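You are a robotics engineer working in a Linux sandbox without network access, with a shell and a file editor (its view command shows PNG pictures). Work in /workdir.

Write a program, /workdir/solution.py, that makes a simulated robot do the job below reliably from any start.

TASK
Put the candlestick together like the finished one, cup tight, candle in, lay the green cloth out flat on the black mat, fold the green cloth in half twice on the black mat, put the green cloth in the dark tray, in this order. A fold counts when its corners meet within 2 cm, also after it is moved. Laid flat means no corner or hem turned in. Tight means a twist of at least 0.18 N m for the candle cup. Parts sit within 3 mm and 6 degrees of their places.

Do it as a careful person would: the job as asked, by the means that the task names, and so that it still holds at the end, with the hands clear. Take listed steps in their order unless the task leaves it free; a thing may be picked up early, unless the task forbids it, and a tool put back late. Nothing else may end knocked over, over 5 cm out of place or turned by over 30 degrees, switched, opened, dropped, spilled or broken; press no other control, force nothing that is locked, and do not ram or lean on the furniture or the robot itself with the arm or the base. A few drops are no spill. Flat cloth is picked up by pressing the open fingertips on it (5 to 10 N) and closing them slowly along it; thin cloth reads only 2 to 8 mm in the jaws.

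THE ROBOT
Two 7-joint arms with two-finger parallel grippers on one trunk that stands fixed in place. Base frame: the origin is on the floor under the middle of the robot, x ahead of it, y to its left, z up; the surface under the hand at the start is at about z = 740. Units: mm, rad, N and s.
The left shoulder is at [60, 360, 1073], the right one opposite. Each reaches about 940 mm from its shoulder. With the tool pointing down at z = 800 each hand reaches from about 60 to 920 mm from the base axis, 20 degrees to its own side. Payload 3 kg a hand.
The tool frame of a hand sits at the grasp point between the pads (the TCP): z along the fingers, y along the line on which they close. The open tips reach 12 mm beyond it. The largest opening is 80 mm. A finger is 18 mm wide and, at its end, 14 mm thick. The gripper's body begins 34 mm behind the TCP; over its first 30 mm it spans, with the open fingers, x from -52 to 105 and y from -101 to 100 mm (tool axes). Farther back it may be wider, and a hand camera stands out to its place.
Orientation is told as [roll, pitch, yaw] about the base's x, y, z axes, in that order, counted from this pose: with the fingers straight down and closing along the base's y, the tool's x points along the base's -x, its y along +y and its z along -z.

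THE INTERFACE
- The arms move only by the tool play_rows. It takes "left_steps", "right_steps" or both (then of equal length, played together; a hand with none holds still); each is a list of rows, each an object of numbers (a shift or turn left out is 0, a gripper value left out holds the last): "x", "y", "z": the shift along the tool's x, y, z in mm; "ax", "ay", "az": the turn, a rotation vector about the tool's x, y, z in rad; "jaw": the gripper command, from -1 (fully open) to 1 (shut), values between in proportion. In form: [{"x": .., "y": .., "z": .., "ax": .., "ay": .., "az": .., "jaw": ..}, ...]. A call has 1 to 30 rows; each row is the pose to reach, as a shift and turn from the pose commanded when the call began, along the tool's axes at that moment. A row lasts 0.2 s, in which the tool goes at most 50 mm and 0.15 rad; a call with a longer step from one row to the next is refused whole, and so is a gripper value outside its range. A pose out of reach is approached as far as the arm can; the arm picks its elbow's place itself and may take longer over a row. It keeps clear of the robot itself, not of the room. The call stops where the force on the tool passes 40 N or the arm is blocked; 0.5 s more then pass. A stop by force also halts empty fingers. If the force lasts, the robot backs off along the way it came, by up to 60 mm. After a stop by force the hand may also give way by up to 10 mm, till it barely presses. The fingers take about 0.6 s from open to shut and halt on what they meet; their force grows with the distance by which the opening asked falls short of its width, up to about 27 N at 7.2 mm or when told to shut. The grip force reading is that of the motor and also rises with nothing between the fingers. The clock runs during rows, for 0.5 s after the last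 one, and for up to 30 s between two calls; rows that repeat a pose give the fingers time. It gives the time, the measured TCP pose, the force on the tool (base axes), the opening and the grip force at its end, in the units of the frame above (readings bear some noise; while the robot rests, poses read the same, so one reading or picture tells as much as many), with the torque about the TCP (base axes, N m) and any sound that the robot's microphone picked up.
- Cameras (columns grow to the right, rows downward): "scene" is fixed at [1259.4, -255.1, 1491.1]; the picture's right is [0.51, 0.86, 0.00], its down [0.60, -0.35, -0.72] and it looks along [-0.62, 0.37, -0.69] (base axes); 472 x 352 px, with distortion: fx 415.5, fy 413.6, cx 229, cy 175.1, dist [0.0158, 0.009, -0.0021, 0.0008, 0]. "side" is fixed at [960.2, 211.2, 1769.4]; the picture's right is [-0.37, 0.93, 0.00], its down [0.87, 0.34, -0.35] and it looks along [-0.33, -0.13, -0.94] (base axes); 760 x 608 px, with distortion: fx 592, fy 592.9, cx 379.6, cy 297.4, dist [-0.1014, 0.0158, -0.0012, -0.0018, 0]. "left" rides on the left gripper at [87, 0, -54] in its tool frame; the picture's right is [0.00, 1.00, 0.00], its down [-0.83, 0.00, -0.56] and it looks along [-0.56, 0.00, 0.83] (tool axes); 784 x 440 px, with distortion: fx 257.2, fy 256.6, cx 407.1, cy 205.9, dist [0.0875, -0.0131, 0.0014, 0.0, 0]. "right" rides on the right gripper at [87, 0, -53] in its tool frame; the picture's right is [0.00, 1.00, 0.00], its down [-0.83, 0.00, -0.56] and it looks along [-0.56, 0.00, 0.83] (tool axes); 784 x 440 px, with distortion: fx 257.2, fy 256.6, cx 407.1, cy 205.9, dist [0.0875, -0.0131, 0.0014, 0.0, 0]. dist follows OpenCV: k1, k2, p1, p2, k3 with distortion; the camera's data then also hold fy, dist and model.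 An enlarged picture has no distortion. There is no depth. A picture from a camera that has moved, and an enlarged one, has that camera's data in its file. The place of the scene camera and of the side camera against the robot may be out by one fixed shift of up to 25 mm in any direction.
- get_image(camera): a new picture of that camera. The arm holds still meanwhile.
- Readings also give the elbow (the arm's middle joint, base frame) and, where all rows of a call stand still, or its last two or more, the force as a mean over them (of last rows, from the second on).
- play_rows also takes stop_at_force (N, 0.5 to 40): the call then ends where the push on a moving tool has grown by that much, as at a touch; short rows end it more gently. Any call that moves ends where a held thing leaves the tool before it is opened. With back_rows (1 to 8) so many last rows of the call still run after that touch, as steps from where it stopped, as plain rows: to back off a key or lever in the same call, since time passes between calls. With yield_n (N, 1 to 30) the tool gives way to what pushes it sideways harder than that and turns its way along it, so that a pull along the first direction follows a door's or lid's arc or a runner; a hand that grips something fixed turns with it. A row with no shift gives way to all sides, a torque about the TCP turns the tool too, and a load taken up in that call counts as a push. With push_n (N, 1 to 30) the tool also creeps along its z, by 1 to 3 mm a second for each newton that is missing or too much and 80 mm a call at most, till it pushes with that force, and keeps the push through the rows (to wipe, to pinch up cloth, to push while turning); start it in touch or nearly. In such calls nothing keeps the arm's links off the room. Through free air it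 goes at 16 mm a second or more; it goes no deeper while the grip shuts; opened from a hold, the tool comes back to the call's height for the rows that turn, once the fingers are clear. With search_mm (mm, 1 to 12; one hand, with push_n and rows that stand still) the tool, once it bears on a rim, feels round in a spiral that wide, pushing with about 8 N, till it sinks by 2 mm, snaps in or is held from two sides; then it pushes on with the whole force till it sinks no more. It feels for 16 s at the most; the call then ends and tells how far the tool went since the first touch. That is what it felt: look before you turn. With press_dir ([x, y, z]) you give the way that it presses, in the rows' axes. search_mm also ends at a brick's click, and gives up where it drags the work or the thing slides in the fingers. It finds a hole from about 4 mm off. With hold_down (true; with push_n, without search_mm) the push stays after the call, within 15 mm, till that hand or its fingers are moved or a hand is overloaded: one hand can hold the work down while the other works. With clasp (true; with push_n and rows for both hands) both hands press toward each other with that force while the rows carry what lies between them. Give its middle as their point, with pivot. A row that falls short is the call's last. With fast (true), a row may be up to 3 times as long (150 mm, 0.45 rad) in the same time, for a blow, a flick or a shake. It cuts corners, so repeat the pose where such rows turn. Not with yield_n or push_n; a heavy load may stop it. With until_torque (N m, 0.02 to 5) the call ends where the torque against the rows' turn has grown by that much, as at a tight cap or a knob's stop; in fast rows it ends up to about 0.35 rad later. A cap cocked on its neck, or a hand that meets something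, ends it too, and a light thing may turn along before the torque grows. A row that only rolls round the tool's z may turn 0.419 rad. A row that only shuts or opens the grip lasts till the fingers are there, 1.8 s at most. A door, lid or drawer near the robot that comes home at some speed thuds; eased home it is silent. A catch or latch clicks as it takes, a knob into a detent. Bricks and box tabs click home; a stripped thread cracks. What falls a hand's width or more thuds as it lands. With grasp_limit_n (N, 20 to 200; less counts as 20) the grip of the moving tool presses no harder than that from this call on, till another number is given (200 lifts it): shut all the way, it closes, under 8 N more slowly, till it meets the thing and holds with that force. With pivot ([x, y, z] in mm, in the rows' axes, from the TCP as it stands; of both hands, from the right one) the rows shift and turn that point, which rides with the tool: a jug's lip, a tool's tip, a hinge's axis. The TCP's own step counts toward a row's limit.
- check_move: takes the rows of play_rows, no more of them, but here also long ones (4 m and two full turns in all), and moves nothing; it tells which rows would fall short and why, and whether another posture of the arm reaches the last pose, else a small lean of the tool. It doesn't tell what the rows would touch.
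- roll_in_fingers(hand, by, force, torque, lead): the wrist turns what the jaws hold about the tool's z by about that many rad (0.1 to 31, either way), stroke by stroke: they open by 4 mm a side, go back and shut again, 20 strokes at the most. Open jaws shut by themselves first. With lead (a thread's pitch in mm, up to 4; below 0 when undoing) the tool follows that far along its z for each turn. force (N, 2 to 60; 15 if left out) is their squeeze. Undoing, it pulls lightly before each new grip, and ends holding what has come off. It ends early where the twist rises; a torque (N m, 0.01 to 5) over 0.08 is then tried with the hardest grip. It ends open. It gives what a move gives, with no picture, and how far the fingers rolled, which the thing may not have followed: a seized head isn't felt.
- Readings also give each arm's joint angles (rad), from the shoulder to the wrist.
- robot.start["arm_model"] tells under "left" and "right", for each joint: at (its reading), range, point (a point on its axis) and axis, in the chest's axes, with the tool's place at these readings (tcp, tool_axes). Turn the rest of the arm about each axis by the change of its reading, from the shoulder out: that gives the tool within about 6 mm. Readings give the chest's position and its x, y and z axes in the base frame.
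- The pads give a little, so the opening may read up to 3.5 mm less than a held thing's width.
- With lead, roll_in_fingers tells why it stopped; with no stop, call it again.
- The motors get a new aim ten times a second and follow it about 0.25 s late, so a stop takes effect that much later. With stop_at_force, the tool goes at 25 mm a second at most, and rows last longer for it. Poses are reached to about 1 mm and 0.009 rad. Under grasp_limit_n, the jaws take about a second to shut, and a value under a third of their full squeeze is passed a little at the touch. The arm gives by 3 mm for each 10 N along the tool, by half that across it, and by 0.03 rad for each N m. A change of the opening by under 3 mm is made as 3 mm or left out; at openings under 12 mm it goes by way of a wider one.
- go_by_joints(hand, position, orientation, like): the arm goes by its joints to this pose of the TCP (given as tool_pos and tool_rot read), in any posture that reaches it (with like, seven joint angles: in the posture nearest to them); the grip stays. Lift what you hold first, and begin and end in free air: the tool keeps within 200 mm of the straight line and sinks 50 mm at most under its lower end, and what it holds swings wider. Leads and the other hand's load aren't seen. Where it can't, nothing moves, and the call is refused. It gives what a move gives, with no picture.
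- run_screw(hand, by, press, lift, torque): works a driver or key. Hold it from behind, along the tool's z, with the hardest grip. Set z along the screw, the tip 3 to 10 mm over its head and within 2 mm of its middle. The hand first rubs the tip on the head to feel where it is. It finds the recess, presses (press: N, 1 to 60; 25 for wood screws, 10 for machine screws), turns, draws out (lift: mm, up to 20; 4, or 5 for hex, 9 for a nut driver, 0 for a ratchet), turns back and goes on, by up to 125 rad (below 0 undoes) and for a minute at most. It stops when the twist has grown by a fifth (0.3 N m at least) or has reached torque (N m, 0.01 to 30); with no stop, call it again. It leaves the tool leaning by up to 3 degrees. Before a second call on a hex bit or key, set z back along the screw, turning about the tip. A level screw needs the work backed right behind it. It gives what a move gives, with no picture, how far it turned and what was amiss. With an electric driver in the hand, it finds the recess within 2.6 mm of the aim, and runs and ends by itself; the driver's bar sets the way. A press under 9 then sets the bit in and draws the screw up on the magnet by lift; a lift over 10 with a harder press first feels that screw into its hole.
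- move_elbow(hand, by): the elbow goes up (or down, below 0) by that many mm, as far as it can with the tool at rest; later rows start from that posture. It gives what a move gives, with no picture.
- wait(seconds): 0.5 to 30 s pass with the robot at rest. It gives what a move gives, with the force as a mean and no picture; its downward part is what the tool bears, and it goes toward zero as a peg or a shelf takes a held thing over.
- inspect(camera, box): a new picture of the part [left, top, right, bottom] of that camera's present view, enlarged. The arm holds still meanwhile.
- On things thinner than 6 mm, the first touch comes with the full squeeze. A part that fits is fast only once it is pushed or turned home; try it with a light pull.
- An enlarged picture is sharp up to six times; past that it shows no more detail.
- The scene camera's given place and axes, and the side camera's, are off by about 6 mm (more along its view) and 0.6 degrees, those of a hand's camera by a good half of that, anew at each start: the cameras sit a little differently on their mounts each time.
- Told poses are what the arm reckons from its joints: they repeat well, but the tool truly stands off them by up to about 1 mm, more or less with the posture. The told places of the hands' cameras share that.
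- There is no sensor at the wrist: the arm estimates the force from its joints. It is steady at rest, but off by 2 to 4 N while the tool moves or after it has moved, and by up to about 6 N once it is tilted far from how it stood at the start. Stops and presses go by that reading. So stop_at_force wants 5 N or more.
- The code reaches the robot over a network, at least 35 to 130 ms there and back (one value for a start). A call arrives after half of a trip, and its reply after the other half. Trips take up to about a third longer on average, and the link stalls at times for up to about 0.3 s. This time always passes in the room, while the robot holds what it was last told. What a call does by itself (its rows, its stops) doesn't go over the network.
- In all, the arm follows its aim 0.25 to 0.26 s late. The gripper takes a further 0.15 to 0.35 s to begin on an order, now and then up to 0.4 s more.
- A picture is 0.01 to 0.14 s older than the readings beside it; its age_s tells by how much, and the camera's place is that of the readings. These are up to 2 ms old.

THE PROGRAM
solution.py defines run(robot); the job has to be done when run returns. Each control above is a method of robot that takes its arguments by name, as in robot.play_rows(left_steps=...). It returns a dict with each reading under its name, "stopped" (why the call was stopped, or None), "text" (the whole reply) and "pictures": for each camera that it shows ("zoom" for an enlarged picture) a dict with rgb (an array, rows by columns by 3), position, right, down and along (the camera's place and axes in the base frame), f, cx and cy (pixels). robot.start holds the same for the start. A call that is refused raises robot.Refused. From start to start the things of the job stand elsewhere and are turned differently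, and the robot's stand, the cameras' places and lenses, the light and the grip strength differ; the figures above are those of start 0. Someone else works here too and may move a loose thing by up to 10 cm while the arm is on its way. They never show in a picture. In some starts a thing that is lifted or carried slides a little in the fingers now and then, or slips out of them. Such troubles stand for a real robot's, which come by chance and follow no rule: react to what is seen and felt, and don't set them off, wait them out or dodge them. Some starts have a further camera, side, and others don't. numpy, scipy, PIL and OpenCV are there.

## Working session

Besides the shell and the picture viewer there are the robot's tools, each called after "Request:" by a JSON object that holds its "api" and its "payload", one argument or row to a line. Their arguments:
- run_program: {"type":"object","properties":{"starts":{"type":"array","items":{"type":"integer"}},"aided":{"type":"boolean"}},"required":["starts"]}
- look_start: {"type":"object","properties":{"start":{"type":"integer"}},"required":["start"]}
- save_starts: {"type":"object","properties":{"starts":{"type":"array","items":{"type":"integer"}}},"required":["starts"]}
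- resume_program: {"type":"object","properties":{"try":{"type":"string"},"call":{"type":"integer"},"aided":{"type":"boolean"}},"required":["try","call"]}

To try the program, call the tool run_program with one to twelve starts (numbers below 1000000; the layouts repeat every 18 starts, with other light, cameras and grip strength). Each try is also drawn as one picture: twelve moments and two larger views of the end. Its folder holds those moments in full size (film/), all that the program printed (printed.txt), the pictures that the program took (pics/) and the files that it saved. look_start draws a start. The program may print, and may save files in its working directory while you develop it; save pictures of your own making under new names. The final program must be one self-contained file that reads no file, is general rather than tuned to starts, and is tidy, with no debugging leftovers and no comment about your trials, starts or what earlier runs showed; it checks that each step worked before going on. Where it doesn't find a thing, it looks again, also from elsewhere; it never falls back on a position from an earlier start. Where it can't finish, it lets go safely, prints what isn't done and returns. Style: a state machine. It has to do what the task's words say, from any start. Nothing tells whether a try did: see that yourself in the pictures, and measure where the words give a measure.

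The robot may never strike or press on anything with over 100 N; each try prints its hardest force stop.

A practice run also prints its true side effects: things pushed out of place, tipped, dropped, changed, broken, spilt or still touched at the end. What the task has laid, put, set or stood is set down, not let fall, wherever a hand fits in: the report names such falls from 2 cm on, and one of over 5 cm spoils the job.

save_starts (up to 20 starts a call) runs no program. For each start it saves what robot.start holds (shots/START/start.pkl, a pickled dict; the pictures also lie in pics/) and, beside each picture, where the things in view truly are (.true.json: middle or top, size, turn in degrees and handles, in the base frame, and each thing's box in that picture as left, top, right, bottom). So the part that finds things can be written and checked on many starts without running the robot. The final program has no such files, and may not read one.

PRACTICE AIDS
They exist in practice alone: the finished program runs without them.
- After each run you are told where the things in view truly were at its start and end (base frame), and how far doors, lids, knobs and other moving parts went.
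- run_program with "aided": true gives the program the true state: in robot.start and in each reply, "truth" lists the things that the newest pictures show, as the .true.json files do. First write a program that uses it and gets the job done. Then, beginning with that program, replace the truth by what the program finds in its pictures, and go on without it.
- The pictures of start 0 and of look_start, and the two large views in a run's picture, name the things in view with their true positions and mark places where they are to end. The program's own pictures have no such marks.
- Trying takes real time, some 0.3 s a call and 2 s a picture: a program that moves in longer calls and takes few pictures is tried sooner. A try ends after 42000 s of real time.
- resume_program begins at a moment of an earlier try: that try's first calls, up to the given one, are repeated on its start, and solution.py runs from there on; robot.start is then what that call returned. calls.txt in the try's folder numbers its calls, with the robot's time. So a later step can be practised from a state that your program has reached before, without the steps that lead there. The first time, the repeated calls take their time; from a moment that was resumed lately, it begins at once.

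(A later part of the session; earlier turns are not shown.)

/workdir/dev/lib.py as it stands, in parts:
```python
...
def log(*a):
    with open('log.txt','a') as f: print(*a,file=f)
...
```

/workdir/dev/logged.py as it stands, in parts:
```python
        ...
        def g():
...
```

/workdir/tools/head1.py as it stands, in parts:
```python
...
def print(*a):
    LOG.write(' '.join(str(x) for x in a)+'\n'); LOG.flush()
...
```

```bash
cd /workdir; cat > tools/f2c.py <<'E'
import glob,re,sys,json,numpy as np
np.set_printoptions(suppress=True,precision=0,linewidth=220)
for run in sys.argv[1:]:
  for d in sorted(glob.glob(f'/workdir/runs/{run}_start*'),key=lambda d:int(d.split('start')[1])):
    L=open(d+'/log.txt').read().split('\n'); prev=None
    for i,l in enumerate(L):
        if l.startswith('MEAS'):
            m=json.loads(l[5:])
            if m['label']=='fold_second':
                s=max(j for j in range(i) if L[j].startswith('STATE fold_second'))
                rows=[x for x in L[s:i] if 'play_rows' in x]
                k=[j for j,x in enumerate(rows) if 'push_n' in x][0]
                two=[x for x in rows[k:] if '|l' in x and '|r' in x]
                nip=rows[rows.index(two[0])-1]; nip0=rows[rows.index(two[0])-2]; pre=rows[rows.index(two[0])-3]
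                t=lambda x: float(re.search(r't=([\d.]+)',x)[1])
                wg=lambda x: re.findall(r'w([\d.]+) g([\d.]+)',x)
                P=lambda x:[np.array(json.loads(p)) for p in re.findall(r'n\d+ (\[.*?\])',x)]
                F=lambda x:re.findall(r'F(\[.*?\])',x)
                p=np.array(prev['pts']); 
                print(d[-2:],f"m{m['misfit']:5.1f}",np.array(m['sides']),np.array(m['gaps']),'strip',np.array(prev['sides']),np.array(prev['gaps']),'nip',P(nip)[0],f'{t(nip0)-t(pre):.1f}s',*[f'{a}/{b}' for a,b in wg(two[0])],'end',*[f'{a}/{b}' for a,b in wg(two[2])],*P(two[2]),F(two[0]),F(two[2]))
            prev=m
E
python tools/f2c.py 048 046
```

```text
72 m  4.3 [152. 148. 151. 151.] [ 1. -0. -1.  3.] strip [142. 295. 140. 303.] [ 2. -2. -3.  3.] nip [637.  89. 763.] 2.7s 4.8/6.7 3.8/25.0 end 4.8/6.9 3.8/25.7 [736. 162. 775.] [735.  55. 774.] ['[-2.4, -0.5, 2.8]', '[3.6, -1.0, -2.5]'] ['[-1.6, -3.3, 1.6]', '[0.1, 1.7, -0.9]']
73 m  7.5 [151. 144. 152. 154.] [ 2. -2. -1.  4.] strip [145. 298. 146. 299.] [ 2. -0. -1.  2.] nip [636.  85. 763.] 2.9s 3.2/35.1 4.1/34.5 end 3.0/35.0 4.1/34.3 [737. 157. 776.] [737.  49. 774.] ['[-3.0, 1.8, 2.4]', '[4.2, 0.3, -2.5]'] ['[-0.3, 1.0, 2.8]', '[0.1, -1.4, 0.2]']
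74 m  7.2 [152. 150. 151. 153.] [ 4.  2. -1.  3.] strip [147. 295. 144. 305.] [ 3.  2. -1.  2.] nip [636.  86. 763.] 7.1s 4.8/6.7 4.0/12.0 end 4.8/7.0 4.0/12.3 [734. 161. 774.] [735.  54. 775.] ['[-0.8, 1.0, -1.9]', '[0.4, -1.1, -2.3]'] ['[-0.5, -0.2, 1.2]', '[-1.8, -0.7, -0.7]']
75 m  4.6 [150. 149. 153. 152.] [ 3. -1.  2.  3.] strip [143. 299. 146. 300.] [ 0. -0.  0.  2.] nip [636. 180. 762.] 11.8s 4.6/10.3 4.8/6.7 end 3.6/31.7 4.8/5.7 [736. 162. 774.] [736.  54. 774.] ['[-2.0, 0.9, 0.3]', '[1.9, -2.8, 0.3]'] ['[0.6, -1.2, -0.2]', '[-0.7, -1.4, 0.4]']
75 m 95.4 [144. 178. 142. 247.] [-3.  3. -0. -3.] strip [157. 301. 147. 297.] [4. 8. 1. 1.] nip [636. 186. 763.] 7.6s 2.0/31.7 2.4/4.8 end 2.0/32.2 2.4/4.8 [735. 162. 774.] [735.  53. 774.] ['[0.1, 1.2, 0.1]', '[0.6, -0.9, 0.2]'] ['[-0.9, 1.0, 1.1]', '[-2.0, -1.2, 0.5]']
76 m  3.7 [152. 149. 150. 149.] [2. 1. 0. 0.] strip [147. 296. 145. 304.] [ 3.  2. -2.  3.] nip [639.  85. 762.] 11.6s 5.0/4.6 4.6/2.3 end 4.8/3.7 4.6/2.7 [736. 162. 774.] [736.  54. 774.] ['[-0.8, 0.3, -0.6]', '[0.7, 0.3, -1.3]'] ['[-0.2, -1.9, -0.4]', '[-1.0, 0.8, -1.2]']
77 m  4.5 [149. 148. 154. 148.] [-2.  2.  1.  2.] strip [147. 297. 147. 299.] [ 3.  4.  2. -2.] nip [633.  83. 763.] 3.2s 3.4/30.4 4.6/30.9 end 3.5/31.1 4.4/31.2 [735. 162. 773.] [736.  54. 774.] ['[-4.0, -0.2, -0.5]', '[1.4, -1.1, -0.6]'] ['[-2.4, -0.9, -0.1]', '[-0.4, 0.1, -0.1]']
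78 m  6.8 [151. 145. 152. 153.] [ 2. -1.  1.  4.] strip [147. 295. 147. 301.] [ 2. -0. -1.  2.] nip [634.  87. 763.] 7.1s 4.1/13.4 3.8/12.7 end 3.8/12.8 3.8/12.5 [736. 161. 774.] [736.  54. 774.] ['[-1.5, 0.8, 0.3]', '[2.5, -2.0, -1.4]'] ['[-1.2, -0.9, 0.8]', '[-0.8, 1.0, 0.4]']
79 m  5.2 [152. 147. 152. 147.] [ 2. -0.  2. -0.] strip [144. 297. 141. 301.] [ 2. -2. -0. -2.] nip [632.  86. 763.] 2.0s 3.7/25.1 4.1/24.4 end 3.6/25.0 4.1/25.0 [736. 162. 774.] [735.  55. 775.] ['[-0.6, 1.1, -0.4]', '[3.4, -2.7, -2.0]'] ['[1.1, -0.5, 0.3]', '[1.5, 2.1, -2.1]']
80 m 16.7 [161. 141. 147. 154.] [ 1.  1. -3.  0.] strip [150. 290. 145. 301.] [ 6. -4. -1.  4.] nip [637.  83. 763.] 7.1s 4.7/5.0 2.5/7.9 end 4.7/4.4 2.5/8.3 [734. 164. 774.] [734.  56. 775.] ['[-3.5, -0.8, -0.2]', '[-0.1, 0.3, 0.3]'] ['[-2.6, -0.5, 0.8]', '[-1.3, -1.0, 1.7]']
80 m  5.4 [148. 149. 151. 148.] [1. 2. 0. 3.] strip [148. 298. 147. 294.] [-0.  0.  0.  0.] nip [634.  84. 762.] 3.4s 3.1/39.1 4.3/38.9 end 3.1/39.1 4.3/38.5 [734. 166. 774.] [734.  58. 775.] ['[-3.7, 0.6, -1.5]', '[0.5, 1.7, -1.0]'] ['[-2.1, -2.0, -0.6]', '[-3.3, 1.7, -1.0]']
81 m  7.5 [153. 144. 152. 150.] [ 1. -0. -0.  3.] strip [147. 298. 146. 301.] [4. 1. 1. 1.] nip [634.  90. 763.] 3.5s 4.3/5.0 3.8/21.2 end 4.3/4.8 3.8/20.6 [735. 162. 774.] [735.  55. 774.] ['[0.1, 2.2, -0.1]', '[0.1, -0.4, 0.0]'] ['[-1.1, -1.9, 1.1]', '[-0.5, -0.6, 0.8]']
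82 m 14.4 [162. 150. 152. 151.] [ 9. -0.  6.  1.] strip [140. 296. 149. 298.] [ 0. -5.  1.  3.] nip [639.  77. 763.] 6.8s 2.7/4.3 4.0/5.8 end 2.7/4.5 4.0/6.7 [736. 161. 776.] [736.  53. 775.] ['[-1.0, -0.4, 1.7]', '[2.9, 1.8, -3.2]'] ['[-0.3, -1.3, 0.8]', '[0.5, 1.1, 0.9]']
82 m  7.4 [152. 149. 149. 145.] [2. 2. 4. 1.] strip [146. 294. 144. 303.] [ 2.  1. -2. -1.] nip [635.  88. 763.] 3.0s 3.6/30.9 4.2/31.2 end 3.4/31.0 4.0/31.0 [736. 161. 775.] [736.  53. 774.] ['[-1.9, -0.5, -0.2]', '[1.3, 2.0, -3.7]'] ['[-1.9, 1.0, 0.8]', '[-0.9, 0.0, -0.1]']
83 m 12.3 [161. 147. 146. 152.] [ 8.  1. -1.  1.] strip [146. 292. 150. 297.] [ 4. -4. -1.  4.] nip [638.  85. 763.] 7.3s 3.5/34.0 3.7/12.4 end 3.5/34.0 3.7/12.4 [736. 157. 775.] [736.  50. 774.] ['[0.3, 2.6, 0.6]', '[3.7, 0.7, -1.4]'] ['[0.2, 0.1, 0.1]', '[0.6, 0.2, -1.0]']
83 m  9.8 [149. 142. 150. 151.] [ 6. -0. -2.  2.] strip [143. 290. 145. 300.] [-6. -2. -4.  6.] nip [636.  82. 763.] 7.5s 3.5/33.7 4.6/8.6 end 3.5/34.0 4.6/9.0 [737. 157. 775.] [736.  50. 775.] ['[-0.4, 0.6, 0.1]', '[2.7, -1.8, -4.1]'] ['[1.1, 0.6, -1.3]', '[0.0, -0.4, -0.2]']
83 m  9.3 [154. 143. 151. 148.] [3. 0. 1. 2.] strip [148. 292. 144. 300.] [-2.  1. -2.  2.] nip [636.  85. 763.] 7.0s 5.5/5.7 3.9/12.1 end 5.5/5.8 4.1/12.1 [736. 158. 775.] [736.  50. 774.] ['[-0.7, 2.0, -0.2]', '[0.3, 1.0, -1.4]'] ['[0.5, 3.2, -0.7]', '[0.0, 2.6, -1.9]']
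83 m 30.3 [175. 145. 142. 157.] [19. -1.  2. -1.] strip [146. 293. 152. 296.] [-0. -1.  3.  1.] nip [635.  84. 762.] 7.0s 5.1/8.1 3.7/9.1 end 4.6/7.0 3.7/8.8 [736. 158. 775.] [736.  50. 774.] ['[0.8, 3.2, -1.2]', '[1.6, 0.5, -1.7]'] ['[-0.5, 3.7, -0.6]', '[0.6, 1.4, -1.7]']
60 m 10.4 [154. 148. 150. 154.] [ 6. -0.  3.  5.] strip [142. 295. 147. 295.] [ 0. -1.  2.  3.] nip [633.  84. 762.] 2.2s 4.8/7.9 3.5/25.7 end 4.5/7.1 3.5/26.1 [734. 160. 774.] [735.  52. 774.] ['[-2.6, -0.1, -0.3]', '[-1.0, 0.2, -1.4]'] ['[-2.4, -2.7, 0.6]', '[-2.7, 1.0, -1.5]']
61 m  6.1 [149. 146. 152. 150.] [ 0. -0. -0.  2.] strip [148. 299. 150. 297.] [ 3. -1.  2. -1.] nip [633.  84. 762.] 3.0s 5.2/3.9 4.1/21.4 end 5.0/3.5 4.1/20.9 [736. 162. 775.] [735.  55. 775.] ['[-3.0, -0.5, 1.9]', '[1.4, -0.8, -4.2]'] ['[-1.1, -2.1, 0.7]', '[-1.1, 2.9, -2.7]']
61 m  3.7 [151. 148. 149. 148.] [ 1.  2. -1.  1.] strip [147. 293. 143. 299.] [ 1.  4. -0. -0.] nip [636.  84. 763.] 11.2s 3.8/20.6 4.9/4.3 end 3.8/20.8 4.7/3.8 [736. 162. 774.] [735.  56. 774.] ['[-0.5, -1.3, 0.3]', '[1.9, 0.5, -4.0]'] ['[2.2, -0.5, -0.4]', '[-1.3, -0.6, -3.1]']
62 m  7.4 [149. 145. 150. 151.] [-1. -2. -0.  4.] strip [148. 294. 146. 296.] [ 2.  0.  2. -0.] nip [637.  86. 763.] 2.8s 3.3/40.7 4.4/40.4 end 3.3/41.2 4.2/41.0 [736. 161. 774.] [736.  54. 774.] ['[-1.3, -0.1, -0.6]', '[0.4, -3.6, -1.0]'] ['[0.4, 1.4, -0.7]', '[0.2, -1.0, 0.5]']
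62 m  5.7 [150. 146. 148. 148.] [-2. -0.  0.  1.] strip [149. 292. 146. 301.] [ 4. -2. -2. -1.] nip [637.  84. 762.] 7.0s 4.2/14.4 4.4/10.1 end 4.2/14.3 4.4/9.2 [736. 161. 774.] [736.  53. 773.] ['[-2.3, -1.5, -1.0]', '[3.0, -3.4, -1.7]'] ['[0.4, -2.8, 0.2]', '[2.5, 0.9, -1.0]']
63 m 16.5 [160. 148. 145. 159.] [10.  1.  2.  3.] strip [144. 295. 147. 298.] [ 5. -3.  2. -2.] nip [638.  86. 763.] 2.7s 3.6/23.2 10.8/22.0 end 3.8/22.9 4.0/22.6 [736. 161. 775.] [736.  54. 774.] ['[-1.0, -0.7, -0.2]', '[2.9, -3.8, 0.6]'] ['[-0.9, 0.8, -0.2]', '[-0.6, -1.0, -1.4]']
63 m  7.0 [153. 145. 150. 154.] [4. 1. 0. 1.] strip [141. 295. 150. 300.] [-4. -0. -1.  5.] nip [634.  81. 762.] 3.0s 3.8/23.1 4.9/23.0 end 3.8/22.8 4.7/22.7 [736. 161. 775.] [735.  55. 775.] ['[-2.4, 2.5, 1.7]', '[2.5, -1.9, 2.1]'] ['[-1.2, 2.4, 1.0]', '[1.1, -1.6, 0.9]']
64 m  6.5 [152. 146. 151. 148.] [0. 2. 0. 2.] strip [146. 295. 143. 303.] [ 2.  1. -1.  0.] nip [636.  87. 764.] 2.0s 3.2/31.7 4.0/31.7 end 3.2/31.7 4.0/32.8 [737. 157. 776.] [737.  50. 775.] ['[0.3, 0.5, 0.3]', '[1.0, -1.7, 0.9]'] ['[-0.3, 1.2, 0.2]', '[-1.4, -0.8, 1.4]']
65 m  8.5 [148. 151. 149. 147.] [-3.  5.  1.  2.] strip [144. 290. 144. 297.] [ 5. -1. -2. -1.] nip [633.  87. 763.] 3.4s 3.6/23.9 4.0/23.9 end 3.6/24.3 4.0/24.0 [735. 162. 775.] [736.  54. 774.] ['[-0.8, -0.4, -0.7]', '[1.1, 0.1, -0.8]'] ['[0.3, -1.7, -1.7]', '[0.8, 1.0, 0.6]']
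65 m143.9 [ 62. 144. 183. 296.] [-44.   2.  -2.  26.] strip [148. 296. 148. 297.] [2. 0. 2. 0.] nip [635.  82. 762.] 7.5s 2.4/23.6 2.6/5.3 end 2.2/24.3 2.6/5.1 [736. 162. 775.] [736.  54. 775.] ['[1.8, 2.6, -2.2]', '[0.4, 1.1, -0.6]'] ['[2.3, 0.1, -0.3]', '[0.3, 0.3, -0.4]']
66 m 23.0 [164. 143. 149. 159.] [14. -4.  2.  1.] strip [153. 294. 145. 305.] [ 5. -1.  1.  1.] nip [634.  84. 763.] 7.2s 4.1/12.1 3.6/12.5 end 3.8/11.5 3.6/12.7 [736. 162. 775.] [735.  54. 776.] ['[-1.2, 1.3, -1.1]', '[-0.7, -0.9, 1.2]'] ['[-0.7, 1.5, 0.1]', '[-0.3, 1.9, 1.5]']
68 m  6.8 [152. 145. 149. 153.] [ 4. -1. -2.  1.] strip [144. 295. 144. 301.] [ 2. -1. -2.  1.] nip [637.  84. 763.] 7.1s 4.6/7.9 4.0/15.2 end 4.6/7.8 4.0/15.7 [736. 161. 774.] [735.  54. 774.] ['[-2.1, 0.2, 0.5]', '[1.9, -1.5, -2.3]'] ['[-1.4, -2.2, 2.0]', '[0.1, 1.4, -0.4]']
68 m  4.5 [149. 148. 150. 150.] [ 1.  1. -1.  1.] strip [145. 289. 151. 296.] [-0. -2.  3.  2.] nip [632.  84. 762.] 3.0s 5.2/8.6 3.8/40.7 end 5.2/8.5 3.8/40.9 [736. 162. 774.] [736.  54. 774.] ['[-2.6, 0.4, 0.6]', '[4.8, -1.3, -1.4]'] ['[-1.0, -0.8, -0.2]', '[-0.8, -0.1, 1.3]']
69 m 16.1 [164. 146. 153. 153.] [10. -3.  1.  4.] strip [146. 296. 146. 302.] [ 0.  1. -0. -0.] nip [632.  82. 763.] 7.1s 3.0/2.7 3.9/7.1 end 3.0/2.8 3.9/7.6 [735. 161. 775.] [735.  54. 774.] ['[-2.3, 0.0, 1.6]', '[0.9, 1.1, 2.1]'] ['[-0.7, -1.8, 0.7]', '[0.3, 2.2, -0.3]']
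69 m  9.5 [157. 146. 151. 153.] [ 6. -0. -0.  2.] strip [143. 294. 151. 303.] [-2. -0. -1.  4.] nip [636.  83. 763.] 7.0s 3.6/24.7 4.5/3.0 end 3.6/25.4 4.8/3.1 [736. 162. 775.] [735.  54. 775.] ['[-1.8, -0.6, 1.7]', '[1.3, -0.3, 1.5]'] ['[-1.0, -0.5, 1.2]', '[0.3, 0.7, 1.2]']
71 m  6.2 [151. 146. 151. 151.] [ 1.  1. -1.  2.] strip [149. 297. 149. 298.] [2. 2. 1. 0.] nip [633.  85. 763.] 2.9s 3.8/22.0 4.2/21.8 end 3.6/21.2 4.0/22.5 [736. 162. 775.] [735.  54. 775.] ['[-1.9, 0.4, -0.4]', '[-0.8, 4.2, -1.4]'] ['[-0.8, -0.7, -0.2]', '[-1.1, 0.9, 1.0]']
```

View /tmp/m1.png

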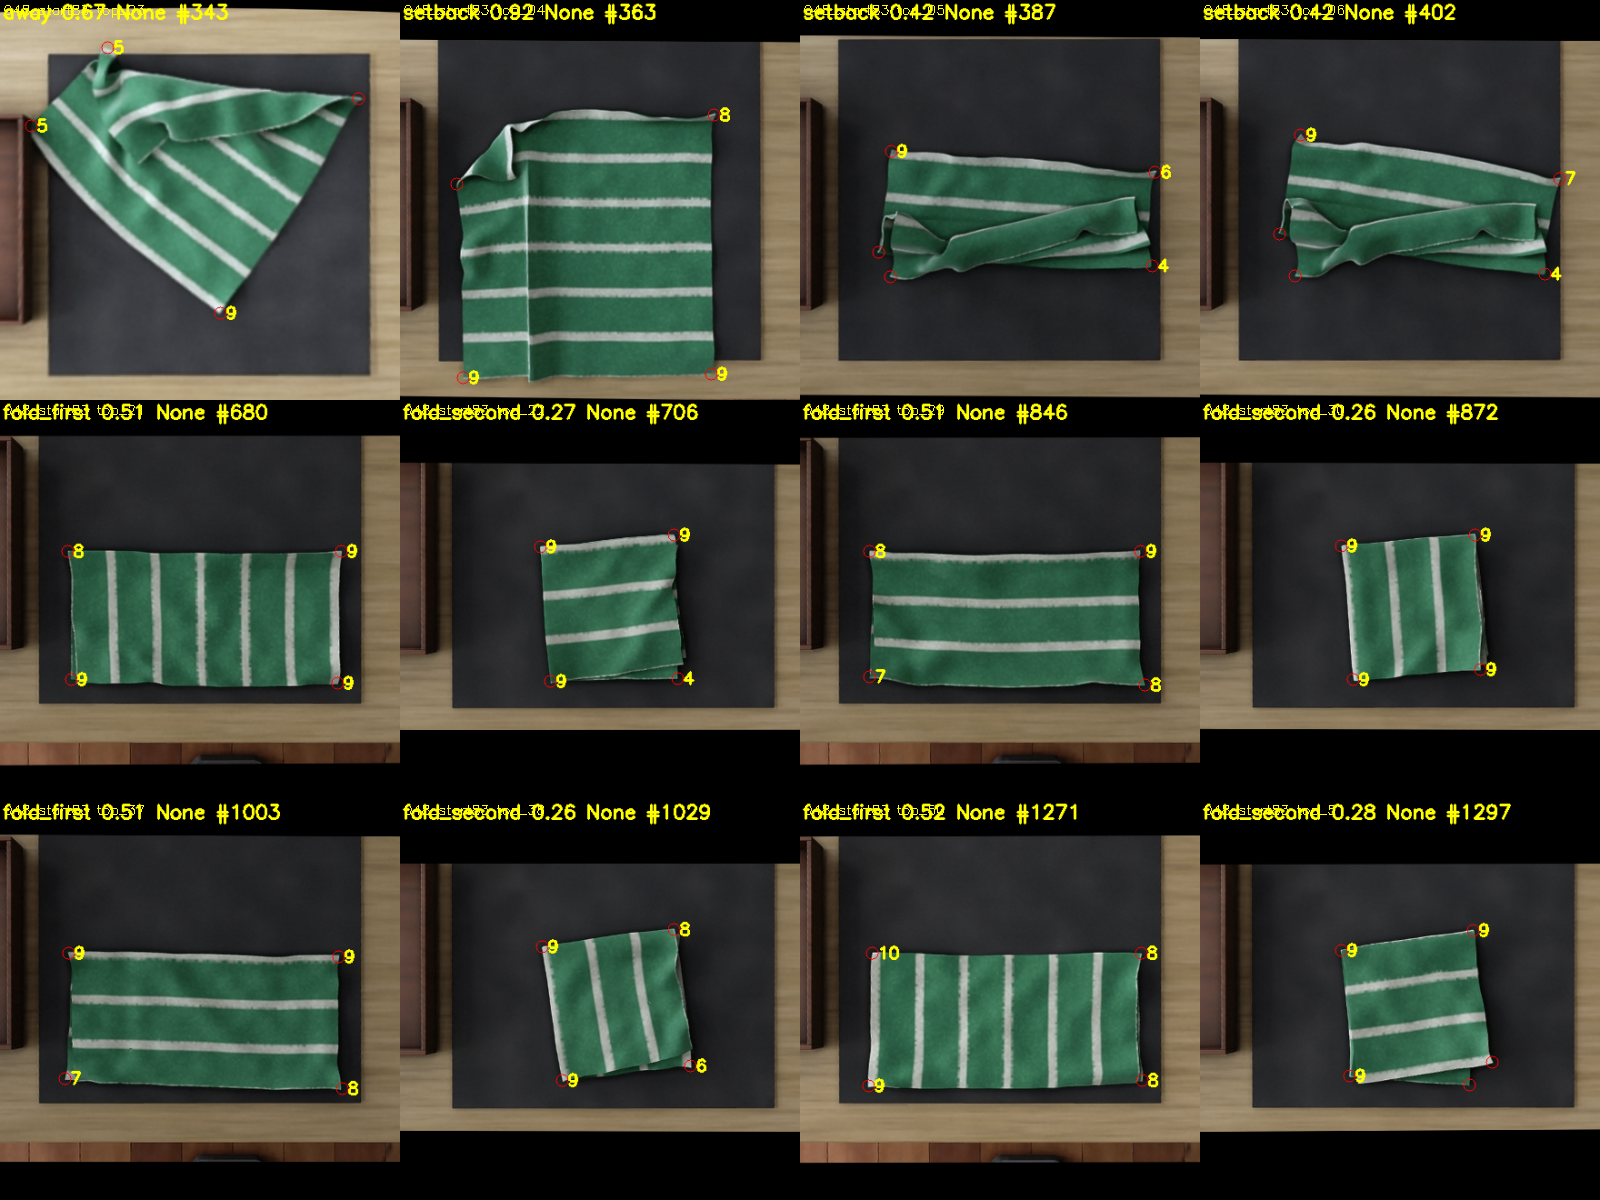

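```bash
cd /workdir; awk '/^STATE fold_second/{f=1} f{print} /^STATE judge_packet/{if(f) exit}' runs/048_start83/log.txt | cut -c1-400 | sed -n 10,20p; sed -n 690,700p runs/048_start83/calls.txt | cut -c1-400; cat dev/lib.py | head -80; cat dev/dbg.py
```

```text
  #688 play_rows {} t=1251.8 rt=4942 |l n1 [737.9, 84.5, 756.3] [0.002, 0.004, -3.14] F[3.0, 2.8, 5.7] T[-0.53, 0.1, 0.04] w3.5 g34.3 J[0.22, 1.02, 0.22]
  #689 play_rows {} t=1252.8 rt=4950 |l n1 [736.8, 84.9, 763.7] [0.0, 0.002, -3.14] F[1.9, 1.7, -0.4] T[-0.26, -0.07, 0.05] w3.5 g34.1 J[0.22, 1.0, 0.22]
closed {'left': (3.5, 34.1)}
  #690 play_rows {} t=1253.9 rt=4961 |l n3 [736.5, 83.7, 797.8] [0.002, -0.096, 3.135] F[-0.8, 0.8, -0.7] T[0.0, -0.31, 0.02] w3.5 g33.9 J[0.2, 0.99, 0.26]
  #691 check_move {} t=1253.9 rt=4962 >> every row is in reach
  #692 play_rows {} t=1255.5 rt=4975 |r n5 [637.6, 84.2, 801.1] [0.003, -0.52, -0.004] F[0.9, -0.9, -1.5] T[0.04, 0.14, -0.13] w36.1 g0.1 J[0.58, 0.82, 0.08]
  #693 play_rows {} t=1257.1 rt=4985 |r n5 [637.6, 84.9, 762.8] [0.005, -0.522, -0.004] F[2.9, -0.2, -1.6] T[0.07, 0.05, -0.12] w36.1 g0.1 J[0.61, 0.91, 0.04]
  #694 play_rows {} t=1264.4 rt=5045 |r n4 [637.6, 84.7, 763.1] [0.005, -0.522, -0.004] F[2.9, -0.2, -1.1] T[0.06, 0.05, -0.1] w3.7 g12.7 J[0.61, 0.91, 0.04]
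  #695 play_rows {} t=1265.2 rt=5051 |r n1 [637.6, 84.7, 763.1] [0.005, -0.522, -0.004] F[3.0, -0.1, -1.2] T[0.05, 0.06, -0.11] w3.7 g12.3 J[0.61, 0.91, 0.04]
  #696 play_rows {} t=1268.1 rt=5082 |l n8 [740.7, 84.1, 922.2] [0.0, -0.103, -3.141] F[0.3, 2.6, 0.6] T[-0.36, -0.14, 0.24] w3.5 g34.0 J[-0.02, 0.91, 0.63] |r n8 [633.3, 84.9, 922.4] [-0.002, -0.52, 0.002] F[3.7, 0.7, -1.4] T[0.05, 0.37, -0.09] w3.7 g12.4 J[0.5, 0.58, 0.21]
  #697 play_rows {} t=1272.7 rt=5133 |l n20 [501.9, 157.1, 927.8] [-0.005, -0.042, -1.572] F[1.2, 2.4, 0.5] T[-0.18, 0.12, 0.04] w3.5 g34.0 J[-0.2, 0.04, 0.62] |r n20 [501.5, 50.7, 927.4] [0.002, -0.263, 1.571] F[1.9, 1.1, -1.6] T[-0.04, 0.17, -0.03] w3.7 g12.7 J[-0.37, 0.63, 1.12]
690 1253.9 s play_rows
691 1254.0 s check_move
692 1255.5 s play_rows
693 1257.1 s play_rows
694 1264.4 s play_rows
695 1265.2 s play_rows
696 1268.1 s play_rows
697 1272.7 s play_rows
698 1272.7 s check_move
699 1277.1 s play_rows
700 1277.9 s play_rows
import time as _time, sys as _sys, traceback as _tb
STARTS=[[546.9, 179.5, 1081.0], [503.3, 237.9, 984.0], [531.1, 264.3, 994.3], [599.8, 357.1, 1027.2], [628.7, 208.8, 1005.8], [649.5, 241.4, 1083.2], [544.0, 266.3, 1034.1], [646.2, 227.4, 1089.8], [591.4, 168.0, 984.3], [476.9, 203.0, 1015.7], [470.5, 206.8, 1028.1], [578.8, 224.2, 1091.5], [488.5, 215.4, 990.8], [652.1, 199.1, 1008.7], [555.9, 170.2, 1036.3], [479.8, 198.8, 1085.2], [625.7, 274.0, 1054.8], [611.1, 245.1, 990.0]]
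def which(robot): return int(np.argmin(np.linalg.norm(np.array(STARTS)-robot.start['left_tool_pos'],axis=1)))
np.set_printoptions(suppress=True,precision=1,linewidth=200)
_T0=_time.time()
def log(*a):
    with open('log.txt','a') as f: print(*a,file=f)
class Spy:
    def __init__(s,robot):
        s.r=robot; s.start=robot.start; s.Refused=robot.Refused; s.n=0; s.truth={}; s.clock=0; s.note(robot.start)
    def note(s,r):
        if r.get('truth'): s.truth={t['name']:t for t in r['truth']}
    def __getattr__(s,name):
        f=getattr(s.r,name)
        def g(**k):
            s.n+=1; r=f(**k); s.note(r); s.clock=r.get('clock',s.clock)
            opts={a:b for a,b in k.items() if not a.endswith('_steps')}
            line=f'  #{s.n} {name} {opts} t={s.clock} rt={_time.time()-_T0:.0f}'
            for h in HANDS:
                if h+'_steps' in k and h+'_tool_pos' in r: line+=f" |{h[0]} n{len(k[h+'_steps'])} {r[h+'_tool_pos']} {r[h+'_tool_rot']} F{r[h+'_ft_force']} T{r[h+'_torque']} w{r[h+'_width']} g{r[h+'_gripper_force']} J{np.round(r[h+'_joint angles'][:3],2).tolist()}"
            extra=[l for l in r['text'].split('\n') if l and not l.startswith(('clock','left_','right_','chest','left joints','right joints'))]
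            if name not in('get_image','inspect') and extra: line+=' >> '+' / '.join(extra)[:400]
            log(line); return r
        return g
def resumed(robot):
    spy=Spy(robot)
    if not all(h in robot.start.get('pictures',{}) for h in HANDS):
        pics={h:spy.get_image(camera=h)['pictures'][h] for h in HANDS}
        spy.start=dict(robot.start,pictures=pics)
    return spy
_shots=[0]
def top_picture(spy,view,shape,label,z):
    t=spy.truth.get('green cloth',{}); L=CLOTH_SIDE
    log(label,'area',round(shape.area/L/L,2),'truth',t.get('own_corners'),t.get('lies_open')); r=Rectangle.around(shape.outline); log('RECT',_shots[0]+1,spy.n,r.centre,r.size,round(r.yaw,2),round(shape.area/r.size.prod(),3),'top',t.get('top_z'))
    im=np.ascontiguousarray(view.sample(at(shape.grid.xy,z)))
    px=lambda p:tuple(int(q) for q in (np.asarray(p)[:2]-shape.grid.low)[::-1])
    tips=shape.tips()
    for p in tips: cv2.circle(im,px(p.point),7,(255,0,0))
    for p in t.get('own_corners',[]): cv2.drawMarker(im,px(p),(255,0,255),cv2.MARKER_TILTED_CROSS,7)
    im=np.ascontiguousarray(im[::-1,::-1][110:-110,110:-110])
    for p in tips:
        if p.likeness>0.4: u,v=px(p.point); cv2.putText(im,f'{p.likeness*10:.0f}',(549-u+6,549-v+6),0,0.6,(255,255,0),2)
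    cv2.putText(im,f"{label} {shape.area/L/L:.2f} {t.get('lies_open')} #{spy.n}",(3,20),0,0.7,(255,255,0),2)
    _shots[0]+=1; cv2.imwrite(f'top_{_shots[0]:02d}.png',im[:,:,::-1])
def watch_cloth(spy):
    init=Shape.__init__
    def keep(self,view,z,*a): self.view=view; self.z=z; init(self,view,z,*a)
    Shape.__init__=keep
    def wrapm(name,after):
        f=getattr(ClothWork,name)
        def g(self,*a,**k):
            log('>',name,*[x for x in a if isinstance(x,(str,float))]); r=f(self,*a,**k); after(self,a,r); return r
        setattr(ClothWork,name,g)
    wrapm('look',lambda s,a,r: (top_picture(spy,r.view,r,getattr(s,'label',''),r.z),setattr(s,'label','again')))
    wrapm('pinch',lambda s,a,r: log('pinched',{h:(s.arms.width(h),g.pose.point[:2],g.inward,round(g.pose.yaw,1)) for h,g in a[0].items()}))
    wrapm('stretch',lambda s,a,r: log('span',round(r)))
    wrapm('close_on',lambda s,a,r: log('closed',{h:(s.arms.width(h),s.arms.reading[h+'_gripper_force']) for h in a[0]}))
def quick_survey(b):
    a=b.arms
    views=[a.view(a.reading['pictures'][h],h) for h in HANDS]
    b.mat=find_mat(views,b.table_z); c=b.mat.centre
    b.park('left','right')
    for p in [b.overhead('left',c+[-15,20]),Pose(at(c+[-60,230],1060),-1.57)]:
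        b.cruise('left',p); views.append(a.look('left'))
    b.park('left')
    for p in [Pose(at(c+[-130,-130],1060),0),Pose(at(c+[-20,-170],1060),1.57),b.overhead('right',c+[-15,-20])]:
        b.cruise('right',p); views.append(a.look('right'))
    b.mat,a.camera_error=fit_mat_and_cameras(views,b.mat,b.table_z)
    log('mat',b.mat,{h:np.r_[e[:3],e[3:]*1000] for h,e in a.camera_error.items()})
    b.note_tray(Rectangle(c+[-5,310],np.array([225.,225]),0)); b.top=b.grid.xy[...,0]>560
def clear_foot(b,spy,foot):
    a=b.arms; S=np.array([612.,b.mat.centre[1]-435]); y=0.3
    b.cruise('right',Pose(at(foot,1060),y),width=30); a.move('right',Pose(at(foot,866),y)); a.jaws(0,'right')
    a.move('right',Pose(at(foot,1000),y),Pose(at(S,1000),y),Pose(at(S,872),y),step=30); a.move('right',Pose(at(S,866),y),step=3); a.jaws(40,'right'); b.rise('right')
    b.standing['foot']=[(S,46,26),(S,4,141)]
def side_shot(spy,b,name,pts):
    a=b.arms; b.park('right'); p=np.mean(pts,0)
    b.cruise('left',Pose(at(p+[-215,0],1060),-math.pi,(0.45,0)),width=80); a.move('left',Pose(at(p+[-125,0],810),-math.pi,(0.45,0)))
    v=a.zoom('left',np.r_[at(pts,740),at(pts,790)]); cv2.imwrite(f'side_{name}.png',v.rgb[:,:,::-1]); b.rise('left')
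```

```bash
cd /workdir; python tools/f2b.py 045 046 | cut -c1-260; cat dev/cloth5.py | head -80
```

```text
48 setbac h: 54.0, opening: 36.0 shut 5.0 4.2 F1 L[ 0. -1. -4.] R[ 2. -3. -1.] D11 m147 [150. 149. 149. 152.] lf,ln,rn,rf [-3. -1.  6.] [ 0. -1. 12.] [4. 0. 2.] [-2.  2.  4.]
50 fold_s h: 60.0, opening: 42.0 shut 1.9 4.3 F1 L[13.  7. -7.] R[17.  7. -1.] D56 m30 [156. 159. 151. 167.] lf,ln,rn,rf [-17.  21.   2.] [-4.  2.  8.] [ 17. -24.   4.] [5. 1. 4.]
50 stow  shut 1.9 4.3  D64 m33 [150. 166. 151. 185.] lf,ln,rn,rf [-15.  29.   7.] [-5.  0. 13.] [ 13. -29.   9.] [ 6. -1.  7.]
50 setbac h: 54.0, opening: 36.0 shut 3.2 4.3 F1 L[ 2.  0. -2.] R[ 4. -7. -8.] D11 m148 [150. 148. 150. 155.] lf,ln,rn,rf [-3. -2.  4.] [-1. -2.  9.] [6. 0. 1.] [-1.  3.  3.]
51 fold_s h: 54.0, opening: 36.0 shut 5.5 4.1 F1 L[ 5.  7. -4.] R[  0.   1. -14.] D24 m16 [165. 148. 151. 150.] lf,ln,rn,rf [-8.  5.  4.] [ 4. -3. 11.] [12. -6.  1.] [-8.  3.  3.]
51 stow  shut 5.5 4.1  D26 m17 [162. 147. 151. 164.] lf,ln,rn,rf [-5.  9.  9.] [ 2.  3. 14.] [ 10. -12.   4.] [-8.  1. 10.]
52 fold_s h: 54.0, opening: 36.0 shut 3.2 4.6 F1 L[-3. -7. -2.] R[ 3. -4. -7.] D13 m5 [151. 147. 151. 149.] lf,ln,rn,rf [-4.  0. 10.] [-2. -3. 11.] [ 6. -1.  1.] [0. 3. 3.]
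52 stow  shut 3.2 4.6  D13 m5 [155. 148. 148. 152.] lf,ln,rn,rf [-4.  0. 15.] [-0.  1. 16.] [ 6. -3.  6.] [-2.  2.  7.]
53 fold_s h: 60.0, opening: 42.0 shut 3.1 4.9 F1 L[ 6. -6. -5.] R[-1. -7. -2.] D21 m7 [153. 145. 150. 149.] lf,ln,rn,rf [-6.  6.  1.] [-6. -2.  8.] [14. -4.  1.] [-2. -0.  2.]
53 stow  shut 3.1 4.9  D22 m17 [156. 146. 148. 165.] lf,ln,rn,rf [-6.  6.  5.] [-4.  2. 13.] [12. -6.  5.] [-2. -2.  5.]
53 fold_s h: 54.0, opening: 36.0 shut 4.7 3.4 F1 L[4. 6. 0.] R[ 0.  3. -1.] D13 m9 [150. 148. 151. 155.] lf,ln,rn,rf [-6.  2.  3.] [-4.  4.  6.] [ 6. -0.  1.] [ 4. -4.  3.]
53 stow  shut 4.7 3.4  D13 m11 [154. 147. 148. 161.] lf,ln,rn,rf [-6.  2.  6.] [-2.  4.  9.] [ 6. -2.  4.] [ 3. -4.  6.]
54 setbac h: 60.0, opening: 42.0 shut 5.5 4.9 F1 L[ 5. 12.  0.] R[ 3.  6. -4.] D15 m153 [152. 143. 149. 152.] lf,ln,rn,rf [-6.  0.  5.] [8. 0. 9.] [ 1. -3.  1.] [-4.  2.  4.]
55 fold_s h: 54.0, opening: 46.0 shut 2.8 7.1 F1 L[  6.   5. -10.] R[20.  5.  0.] D30 m29 [155. 147. 144. 166.] lf,ln,rn,rf [-9.  3.  2.] [-2.  1. 14.] [ 12. -16.   4.] [-2. 11.  5.]
55 stow  shut 2.8 7.1  D34 m28 [157. 141. 142. 180.] lf,ln,rn,rf [-6.  6.  9.] [-0.  4. 18.] [ 10. -20.   7.] [-4. 10.  9.]
55 fold_s h: 60.0, opening: 42.0 shut 5.3 5.2 F1 L[ 1.  6. -2.] R[ 2.  4. -1.] D14 m7 [150. 145. 150. 152.] lf,ln,rn,rf [-7.  2.  8.] [ 1.  3. 12.] [ 5. -2.  1.] [ 2. -2.  1.]
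55 stow  shut 5.3 5.2  D15 m6 [153. 146. 149. 155.] lf,ln,rn,rf [-8.  2. 11.] [ 2.  4. 16.] [ 4. -4.  4.] [ 2. -2.  4.]
56 fold_s h: 54.0, opening: 36.0 shut 4.9 3.6 F1 L[ 3.  3. -1.] R[ 2.  1. -9.] D12 m5 [153. 147. 152. 150.] lf,ln,rn,rf [-5.  2.  5.] [-3.  0.  7.] [ 6. -2.  1.] [ 1. -0.  3.]
56 stow  shut 4.9 3.6  D9 m7 [155. 147. 150. 156.] lf,ln,rn,rf [-3.  2.  8.] [-0.  2. 10.] [ 5. -2.  4.] [-1. -2.  6.]
56 fold_s h: 54.0, opening: 46.0 shut 5.3 7.2 F1 L[  3.   8. -12.] R[ 0.  1. -2.] D33 m22 [158. 145. 150. 165.] lf,ln,rn,rf [-15.   7.   1.] [-6.  8. 19.] [15. -7.  1.] [ 5. -7. 11.]
56 stow  shut 5.3 7.2  D33 m26 [162. 150. 146. 171.] lf,ln,rn,rf [-14.   8.   4.] [-6. 10. 22.] [ 14. -10.   7.] [ 6. -8. 14.]
57 fold_s h: 60.0, opening: 42.0 shut 2.2 4.5 F1 L[ 17. -11.   1.] R[ 24. -10.   0.] D59 m20 [156. 155. 136. 172.] lf,ln,rn,rf [ 5. -1.  8.] [  5. -21.   5.] [  9. -11.   2.] [-20.  32.   3.]
57 stow  shut 2.2 4.5  D60 m22 [154. 155. 136. 174.] lf,ln,rn,rf [ 9.  4. 10.] [  1. -15.  15.] [  5. -22.   9.] [-16.  34.   6.]
58 fold_s h: 54.0, opening: 46.0 shut 4.2 6.0 F1 L[  1.   1. -14.] R[ 5. -6. -1.] D21 m7 [145. 146. 154. 152.] lf,ln,rn,rf [-5.  2.  8.] [-1.  0. 20.] [ 8. -2.  1.] [-2. -0.  2.]
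58 stow  shut 4.2 6.0  D22 m8 [154. 149. 150. 153.] lf,ln,rn,rf [-6.  1. 14.] [ 0.  3. 24.] [ 6. -3.  4.] [-2. -2.  7.]
59 setbac h: 54.0, opening: 46.0 shut 2.5 1.8 F1 L[5. 0. 0.] R[ 17.  -4. -12.] D97 m157 [171. 158. 137. 139.] lf,ln,rn,rf [-9. 18.  1.] [-17.  45.   7.] [ -3. -51.   5.] [ 28. -11.   1.]
60 setbac   F1 L[-17.  -3.  -5.] R[ 6. -2.  1.] D100 m45 [107. 155. 166. 153.] lf,ln,rn,rf [-9.  4. 13.] [ 0. 58.  1.] [  9. -41.   7.] [  0. -20.  24.]
60 fold_s   F1 L[ 1. -2. -2.] R[-2. -2. -2.] D21 m10 [154. 148. 150. 154.] lf,ln,rn,rf [ 2. -6.  2.] [ 1. -4.  6.] [6. 2. 3.] [-10.  10.   9.]
60 stow    D22 m20 [164. 145. 143. 154.] lf,ln,rn,rf [ 2. -4.  9.] [ 6. -0. 15.] [ 4. -4.  7.] [-12.   8.  15.]
61 fold_s   F1 L[ 1. -2. -5.] R[ 1. -3. -1.] D13 m6 [149. 146. 152. 150.] lf,ln,rn,rf [-4.  2.  2.] [-4. -2.  7.] [7. 0. 1.] [0. 0. 1.]
61 stow    D11 m5 [156. 148. 148. 152.] lf,ln,rn,rf [-5.  1.  7.] [-2. -1. 13.] [ 6. -1.  5.] [0. 0. 7.]
61 fold_s   F1 L[ 5.  5. -3.] R[ 0.  3. -3.] D16 m4 [151. 148. 149. 148.] lf,ln,rn,rf [-6.  3.  8.] [-0. -0. 10.] [ 8. -3.  2.] [-0.  1.  7.]
61 stow    D16 m10 [156. 145. 147. 158.] lf,ln,rn,rf [-5.  4. 14.] [ 1.  3. 16.] [ 6. -6.  7.] [-1. -1. 12.]
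62 fold_s   F1 L[ 4. -3. -4.] R[ 6. -7. -2.] D10 m7 [149. 145. 150. 151.] lf,ln,rn,rf [-2.  2.  4.] [-2. -5.  7.] [ 5. -0.  1.] [-2.  4.  2.]
62 stow    D9 m7 [154. 148. 148. 149.] lf,ln,rn,rf [-3.  1.  8.] [ 1. -1. 13.] [ 5. -2.  6.] [-3.  2.  6.]
62 fold_s   F1 L[  5.  -5. -10.] R[ 2. -9.  1.] D16 m6 [150. 146. 148. 148.] lf,ln,rn,rf [-2.  1.  3.] [-2. -4. 13.] [8. 0. 1.] [-4.  2.  1.]
62 stow    D13 m8 [155. 147. 146. 149.] lf,ln,rn,rf [-3.  1.  6.] [ 0. -1. 16.] [ 6. -1.  6.] [-4.  1.  4.]
63 setbac   F1 L[13.  2. -6.] R[ 19.  -3. -11.] D289 m42 [152. 254. 146. 298.] lf,ln,rn,rf [ 12. 144.   1.] [ -2. 144.   8.] [ -15. -144.   10.] [   5. -145.    1.]
63 fold_s   F1 L[ -3.  -2. -17.] R[ 3. -6.  0.] D28 m16 [160. 148. 145. 159.] lf,ln,rn,rf [ 4. -8.  1.] [-1. -4. 20.] [ 9. -1.  4.] [-13.  12.   1.]
63 fold_s   F1 L[  1.   8. -10.] R[17. 17. -6.] D18 m7 [153. 145. 150. 154.] lf,ln,rn,rf [-5. -2.  8.] [ 3. -0. 16.] [ 7. -2.  3.] [-5.  4.  1.]
63 stow    D18 m9 [161. 144. 147. 154.] lf,ln,rn,rf [-5. -3. 12.] [ 4.  2. 19.] [ 8. -3.  7.] [-6.  3.  4.]
64 fold_s   F1 L[ 2.  5. -1.] R[  1.  -1. -14.] D10 m6 [152. 146. 151. 148.] lf,ln,rn,rf [-5. -1.  6.] [ 4. -3.  6.] [3. 2. 1.] [-3.  1.  4.]
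64 stow    D9 m5 [155. 147. 147. 153.] lf,ln,rn,rf [-4. -0.  9.] [ 2.  1. 12.] [ 4. -0.  4.] [-2. -0.  8.]
65 fold_s   F1 L[ 4. -6. -4.] R[ 3. -4.  0.] D19 m8 [148. 151. 149. 147.] lf,ln,rn,rf [-2.  2. 13.] [-1. -2. 23.] [ 6. -0.  6.] [-4.  2.  5.]
65 fold_s   F1 L[ 2. -4. -3.] R[ 0. -4. -6.] D155 m144 [ 62. 144. 183. 296.] lf,ln,rn,rf [-29.  69.  13.] [ 40. -70.   4.] [ 17. -37.   3.] [-27.  38.   6.]
66 fold_s   F1 L[2. 6. 1.] R[ 4.  1. -6.] D32 m23 [164. 143. 149. 159.] lf,ln,rn,rf [-12.   6.  10.] [ 3. -1.  8.] [15. -8.  1.] [-7.  3.  8.]
68 fold_s   F1 L[ 6.  3. -3.] R[5. 2. 0.] D16 m7 [152. 145. 149. 153.] lf,ln,rn,rf [-5.  3. 10.] [-5.  1. 11.] [ 8. -4.  4.] [ 3. -1.  6.]
68 stow    D18 m13 [155. 144. 148. 162.] lf,ln,rn,rf [-6.  4. 18.] [-4.  2. 18.] [ 8. -4.  9.] [ 2. -2. 14.]
68 fold_s   F1 L[-2. -2. -3.] R[ 5. -3. -6.] D15 m4 [149. 148. 150. 150.] lf,ln,rn,rf [-1. -2.  6.] [-2.  1. 13.] [ 7. -2.  1.] [-3.  3.  1.]
68 stow    D15 m11 [155. 146. 148. 156.] lf,ln,rn,rf [-1. -0. 11.] [ 0.  4. 16.] [ 5. -4.  4.] [-4.  2.  4.]
69 fold_s   F1 L[ 4. -5. -1.] R[17. -3. -1.] D30 m16 [164. 146. 153. 153.] lf,ln,rn,rf [-11.   2.   3.] [ 6. -8.  2.] [14. -7.  1.] [-9. 12.  1.]
69 fold_s   F1 L[ 4.  6. -4.] R[ 3.  2. -2.] D19 m10 [157. 146. 151. 153.] lf,ln,rn,rf [-10.   4.   1.] [-2.  3.  8.] [ 8. -3.  1.] [ 5. -3.  2.]
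69 stow    D22 m18 [160. 148. 148. 163.] lf,ln,rn,rf [-12.   4.   5.] [-4.  4. 11.] [ 9. -4.  4.] [ 6. -4.  7.]
71 fold_s   F1 L[ 2. -3. -3.] R[ 0. -4. -2.] D13 m6 [151. 146. 151. 151.] lf,ln,rn,rf [-2. -1.  4.] [-2. -2. 10.] [6. 2. 1.] [-2.  0.  2.]
71 stow    D10 m10 [154. 147. 151. 153.] lf,ln,rn,rf [-3.  0.  8.] [-1. -1. 13.] [4. 1. 4.] [-1.  0.  5.]
import pickle
def keep(spy,view,label):
    _n[0]+=1; c=spy.truth.get('green cloth',{}).get('own_corners')
    pickle.dump(dict(rgb=view.rgb,position=view.position,right=view.axes[:,0],down=view.axes[:,1],along=view.axes[:,2],f=view.focal[0],fy=view.focal[1],cx=view.middle[0],cy=view.middle[1],dist=view.dist,hidden=view.hidden,corners=c,label=label,shot=_shots[0],n=spy.n),open(f'view_{_n[0]:03d}.pkl','wb'))
    log('KEEP',json.dumps(dict(k=_n[0],label=label,shot=_shots[0],corners=c)))
def low_views(spy,job):
    b=job.bench; a=b.arms; z=b.mat_z; nr,fr,fl,nl=job.shape.corners(); b.park('left')
    poses=[(Pose(at((nr+fr)/2+[-15,-15],z+45),math.pi/2,(0,.42)),[at(nr+[-25,0],z-5),at(fr+[20,0],z+25)],'side'),
           (Pose(at(nr+[5,5],z+45),math.pi/4,.42*way(math.pi/4)),at(nr+[12,12],z)+34*box_corners((-1,1),(-1,1),(0,.5)),'corner'),
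           (Pose(at((nr+nl)/2+[-15,-15],z+45),0.,(.42,0)),[at(nr+[0,-25],z-5),at(nl+[0,20],z+25)],'front')]
    b.cruise('right',b.aloft('right',poses[0][0].point,poses[0][0].yaw),width=80.); a.move('right',poses[0][0].moved(UP*80))
    for p,pts,label in poses: a.move('right',p); keep(spy,a.zoom('right',np.array(pts)),label)
    b.park('right')
def vary(job,k,n):
    w=job.cloth; w.ARCH_HEIGHT,w.ARCH_OPENING=[(60.,42.),(54.,36.),(54.,46.)][(k+n)%3]; job.SLACK=(12.,20.,30.)
    return dict(h=w.ARCH_HEIGHT,opening=w.ARCH_OPENING)
def instrument(spy,job):
    w=job.cloth; b=job.bench; nip=w.nip; stow=w.stow; go=w.go_to; seen=w.seen_from
    def nip2(*a): keep(spy,b.arms.look('right'),'astride'); nip(*a); keep(spy,b.arms.look('right'),f"shut {b.arms.width('left')} {b.arms.width('right')}")
    def stow2(s):
        if not job.stowed: low_views(spy,job)
        stow(s)
    def go2(g):
        if list(g)==['left'] and b.arms.aim['right'].point[2]<900: keep(spy,b.arms.look('right'),'strip front')
        go(g)
    def seen2(hand,middle,size=None):
        s=seen(hand,middle,size)
        if s and (job.folds or s.area>.9*292**2): keep(spy,s.view,f'top {job.folds} {int(job.stowed)}')
        return s
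    w.nip=nip2; w.stow=stow2; w.go_to=go2; w.seen_from=seen2
def run(robot): cloth_job(robot,vary,4400,peek_in=(),extra=instrument)
```

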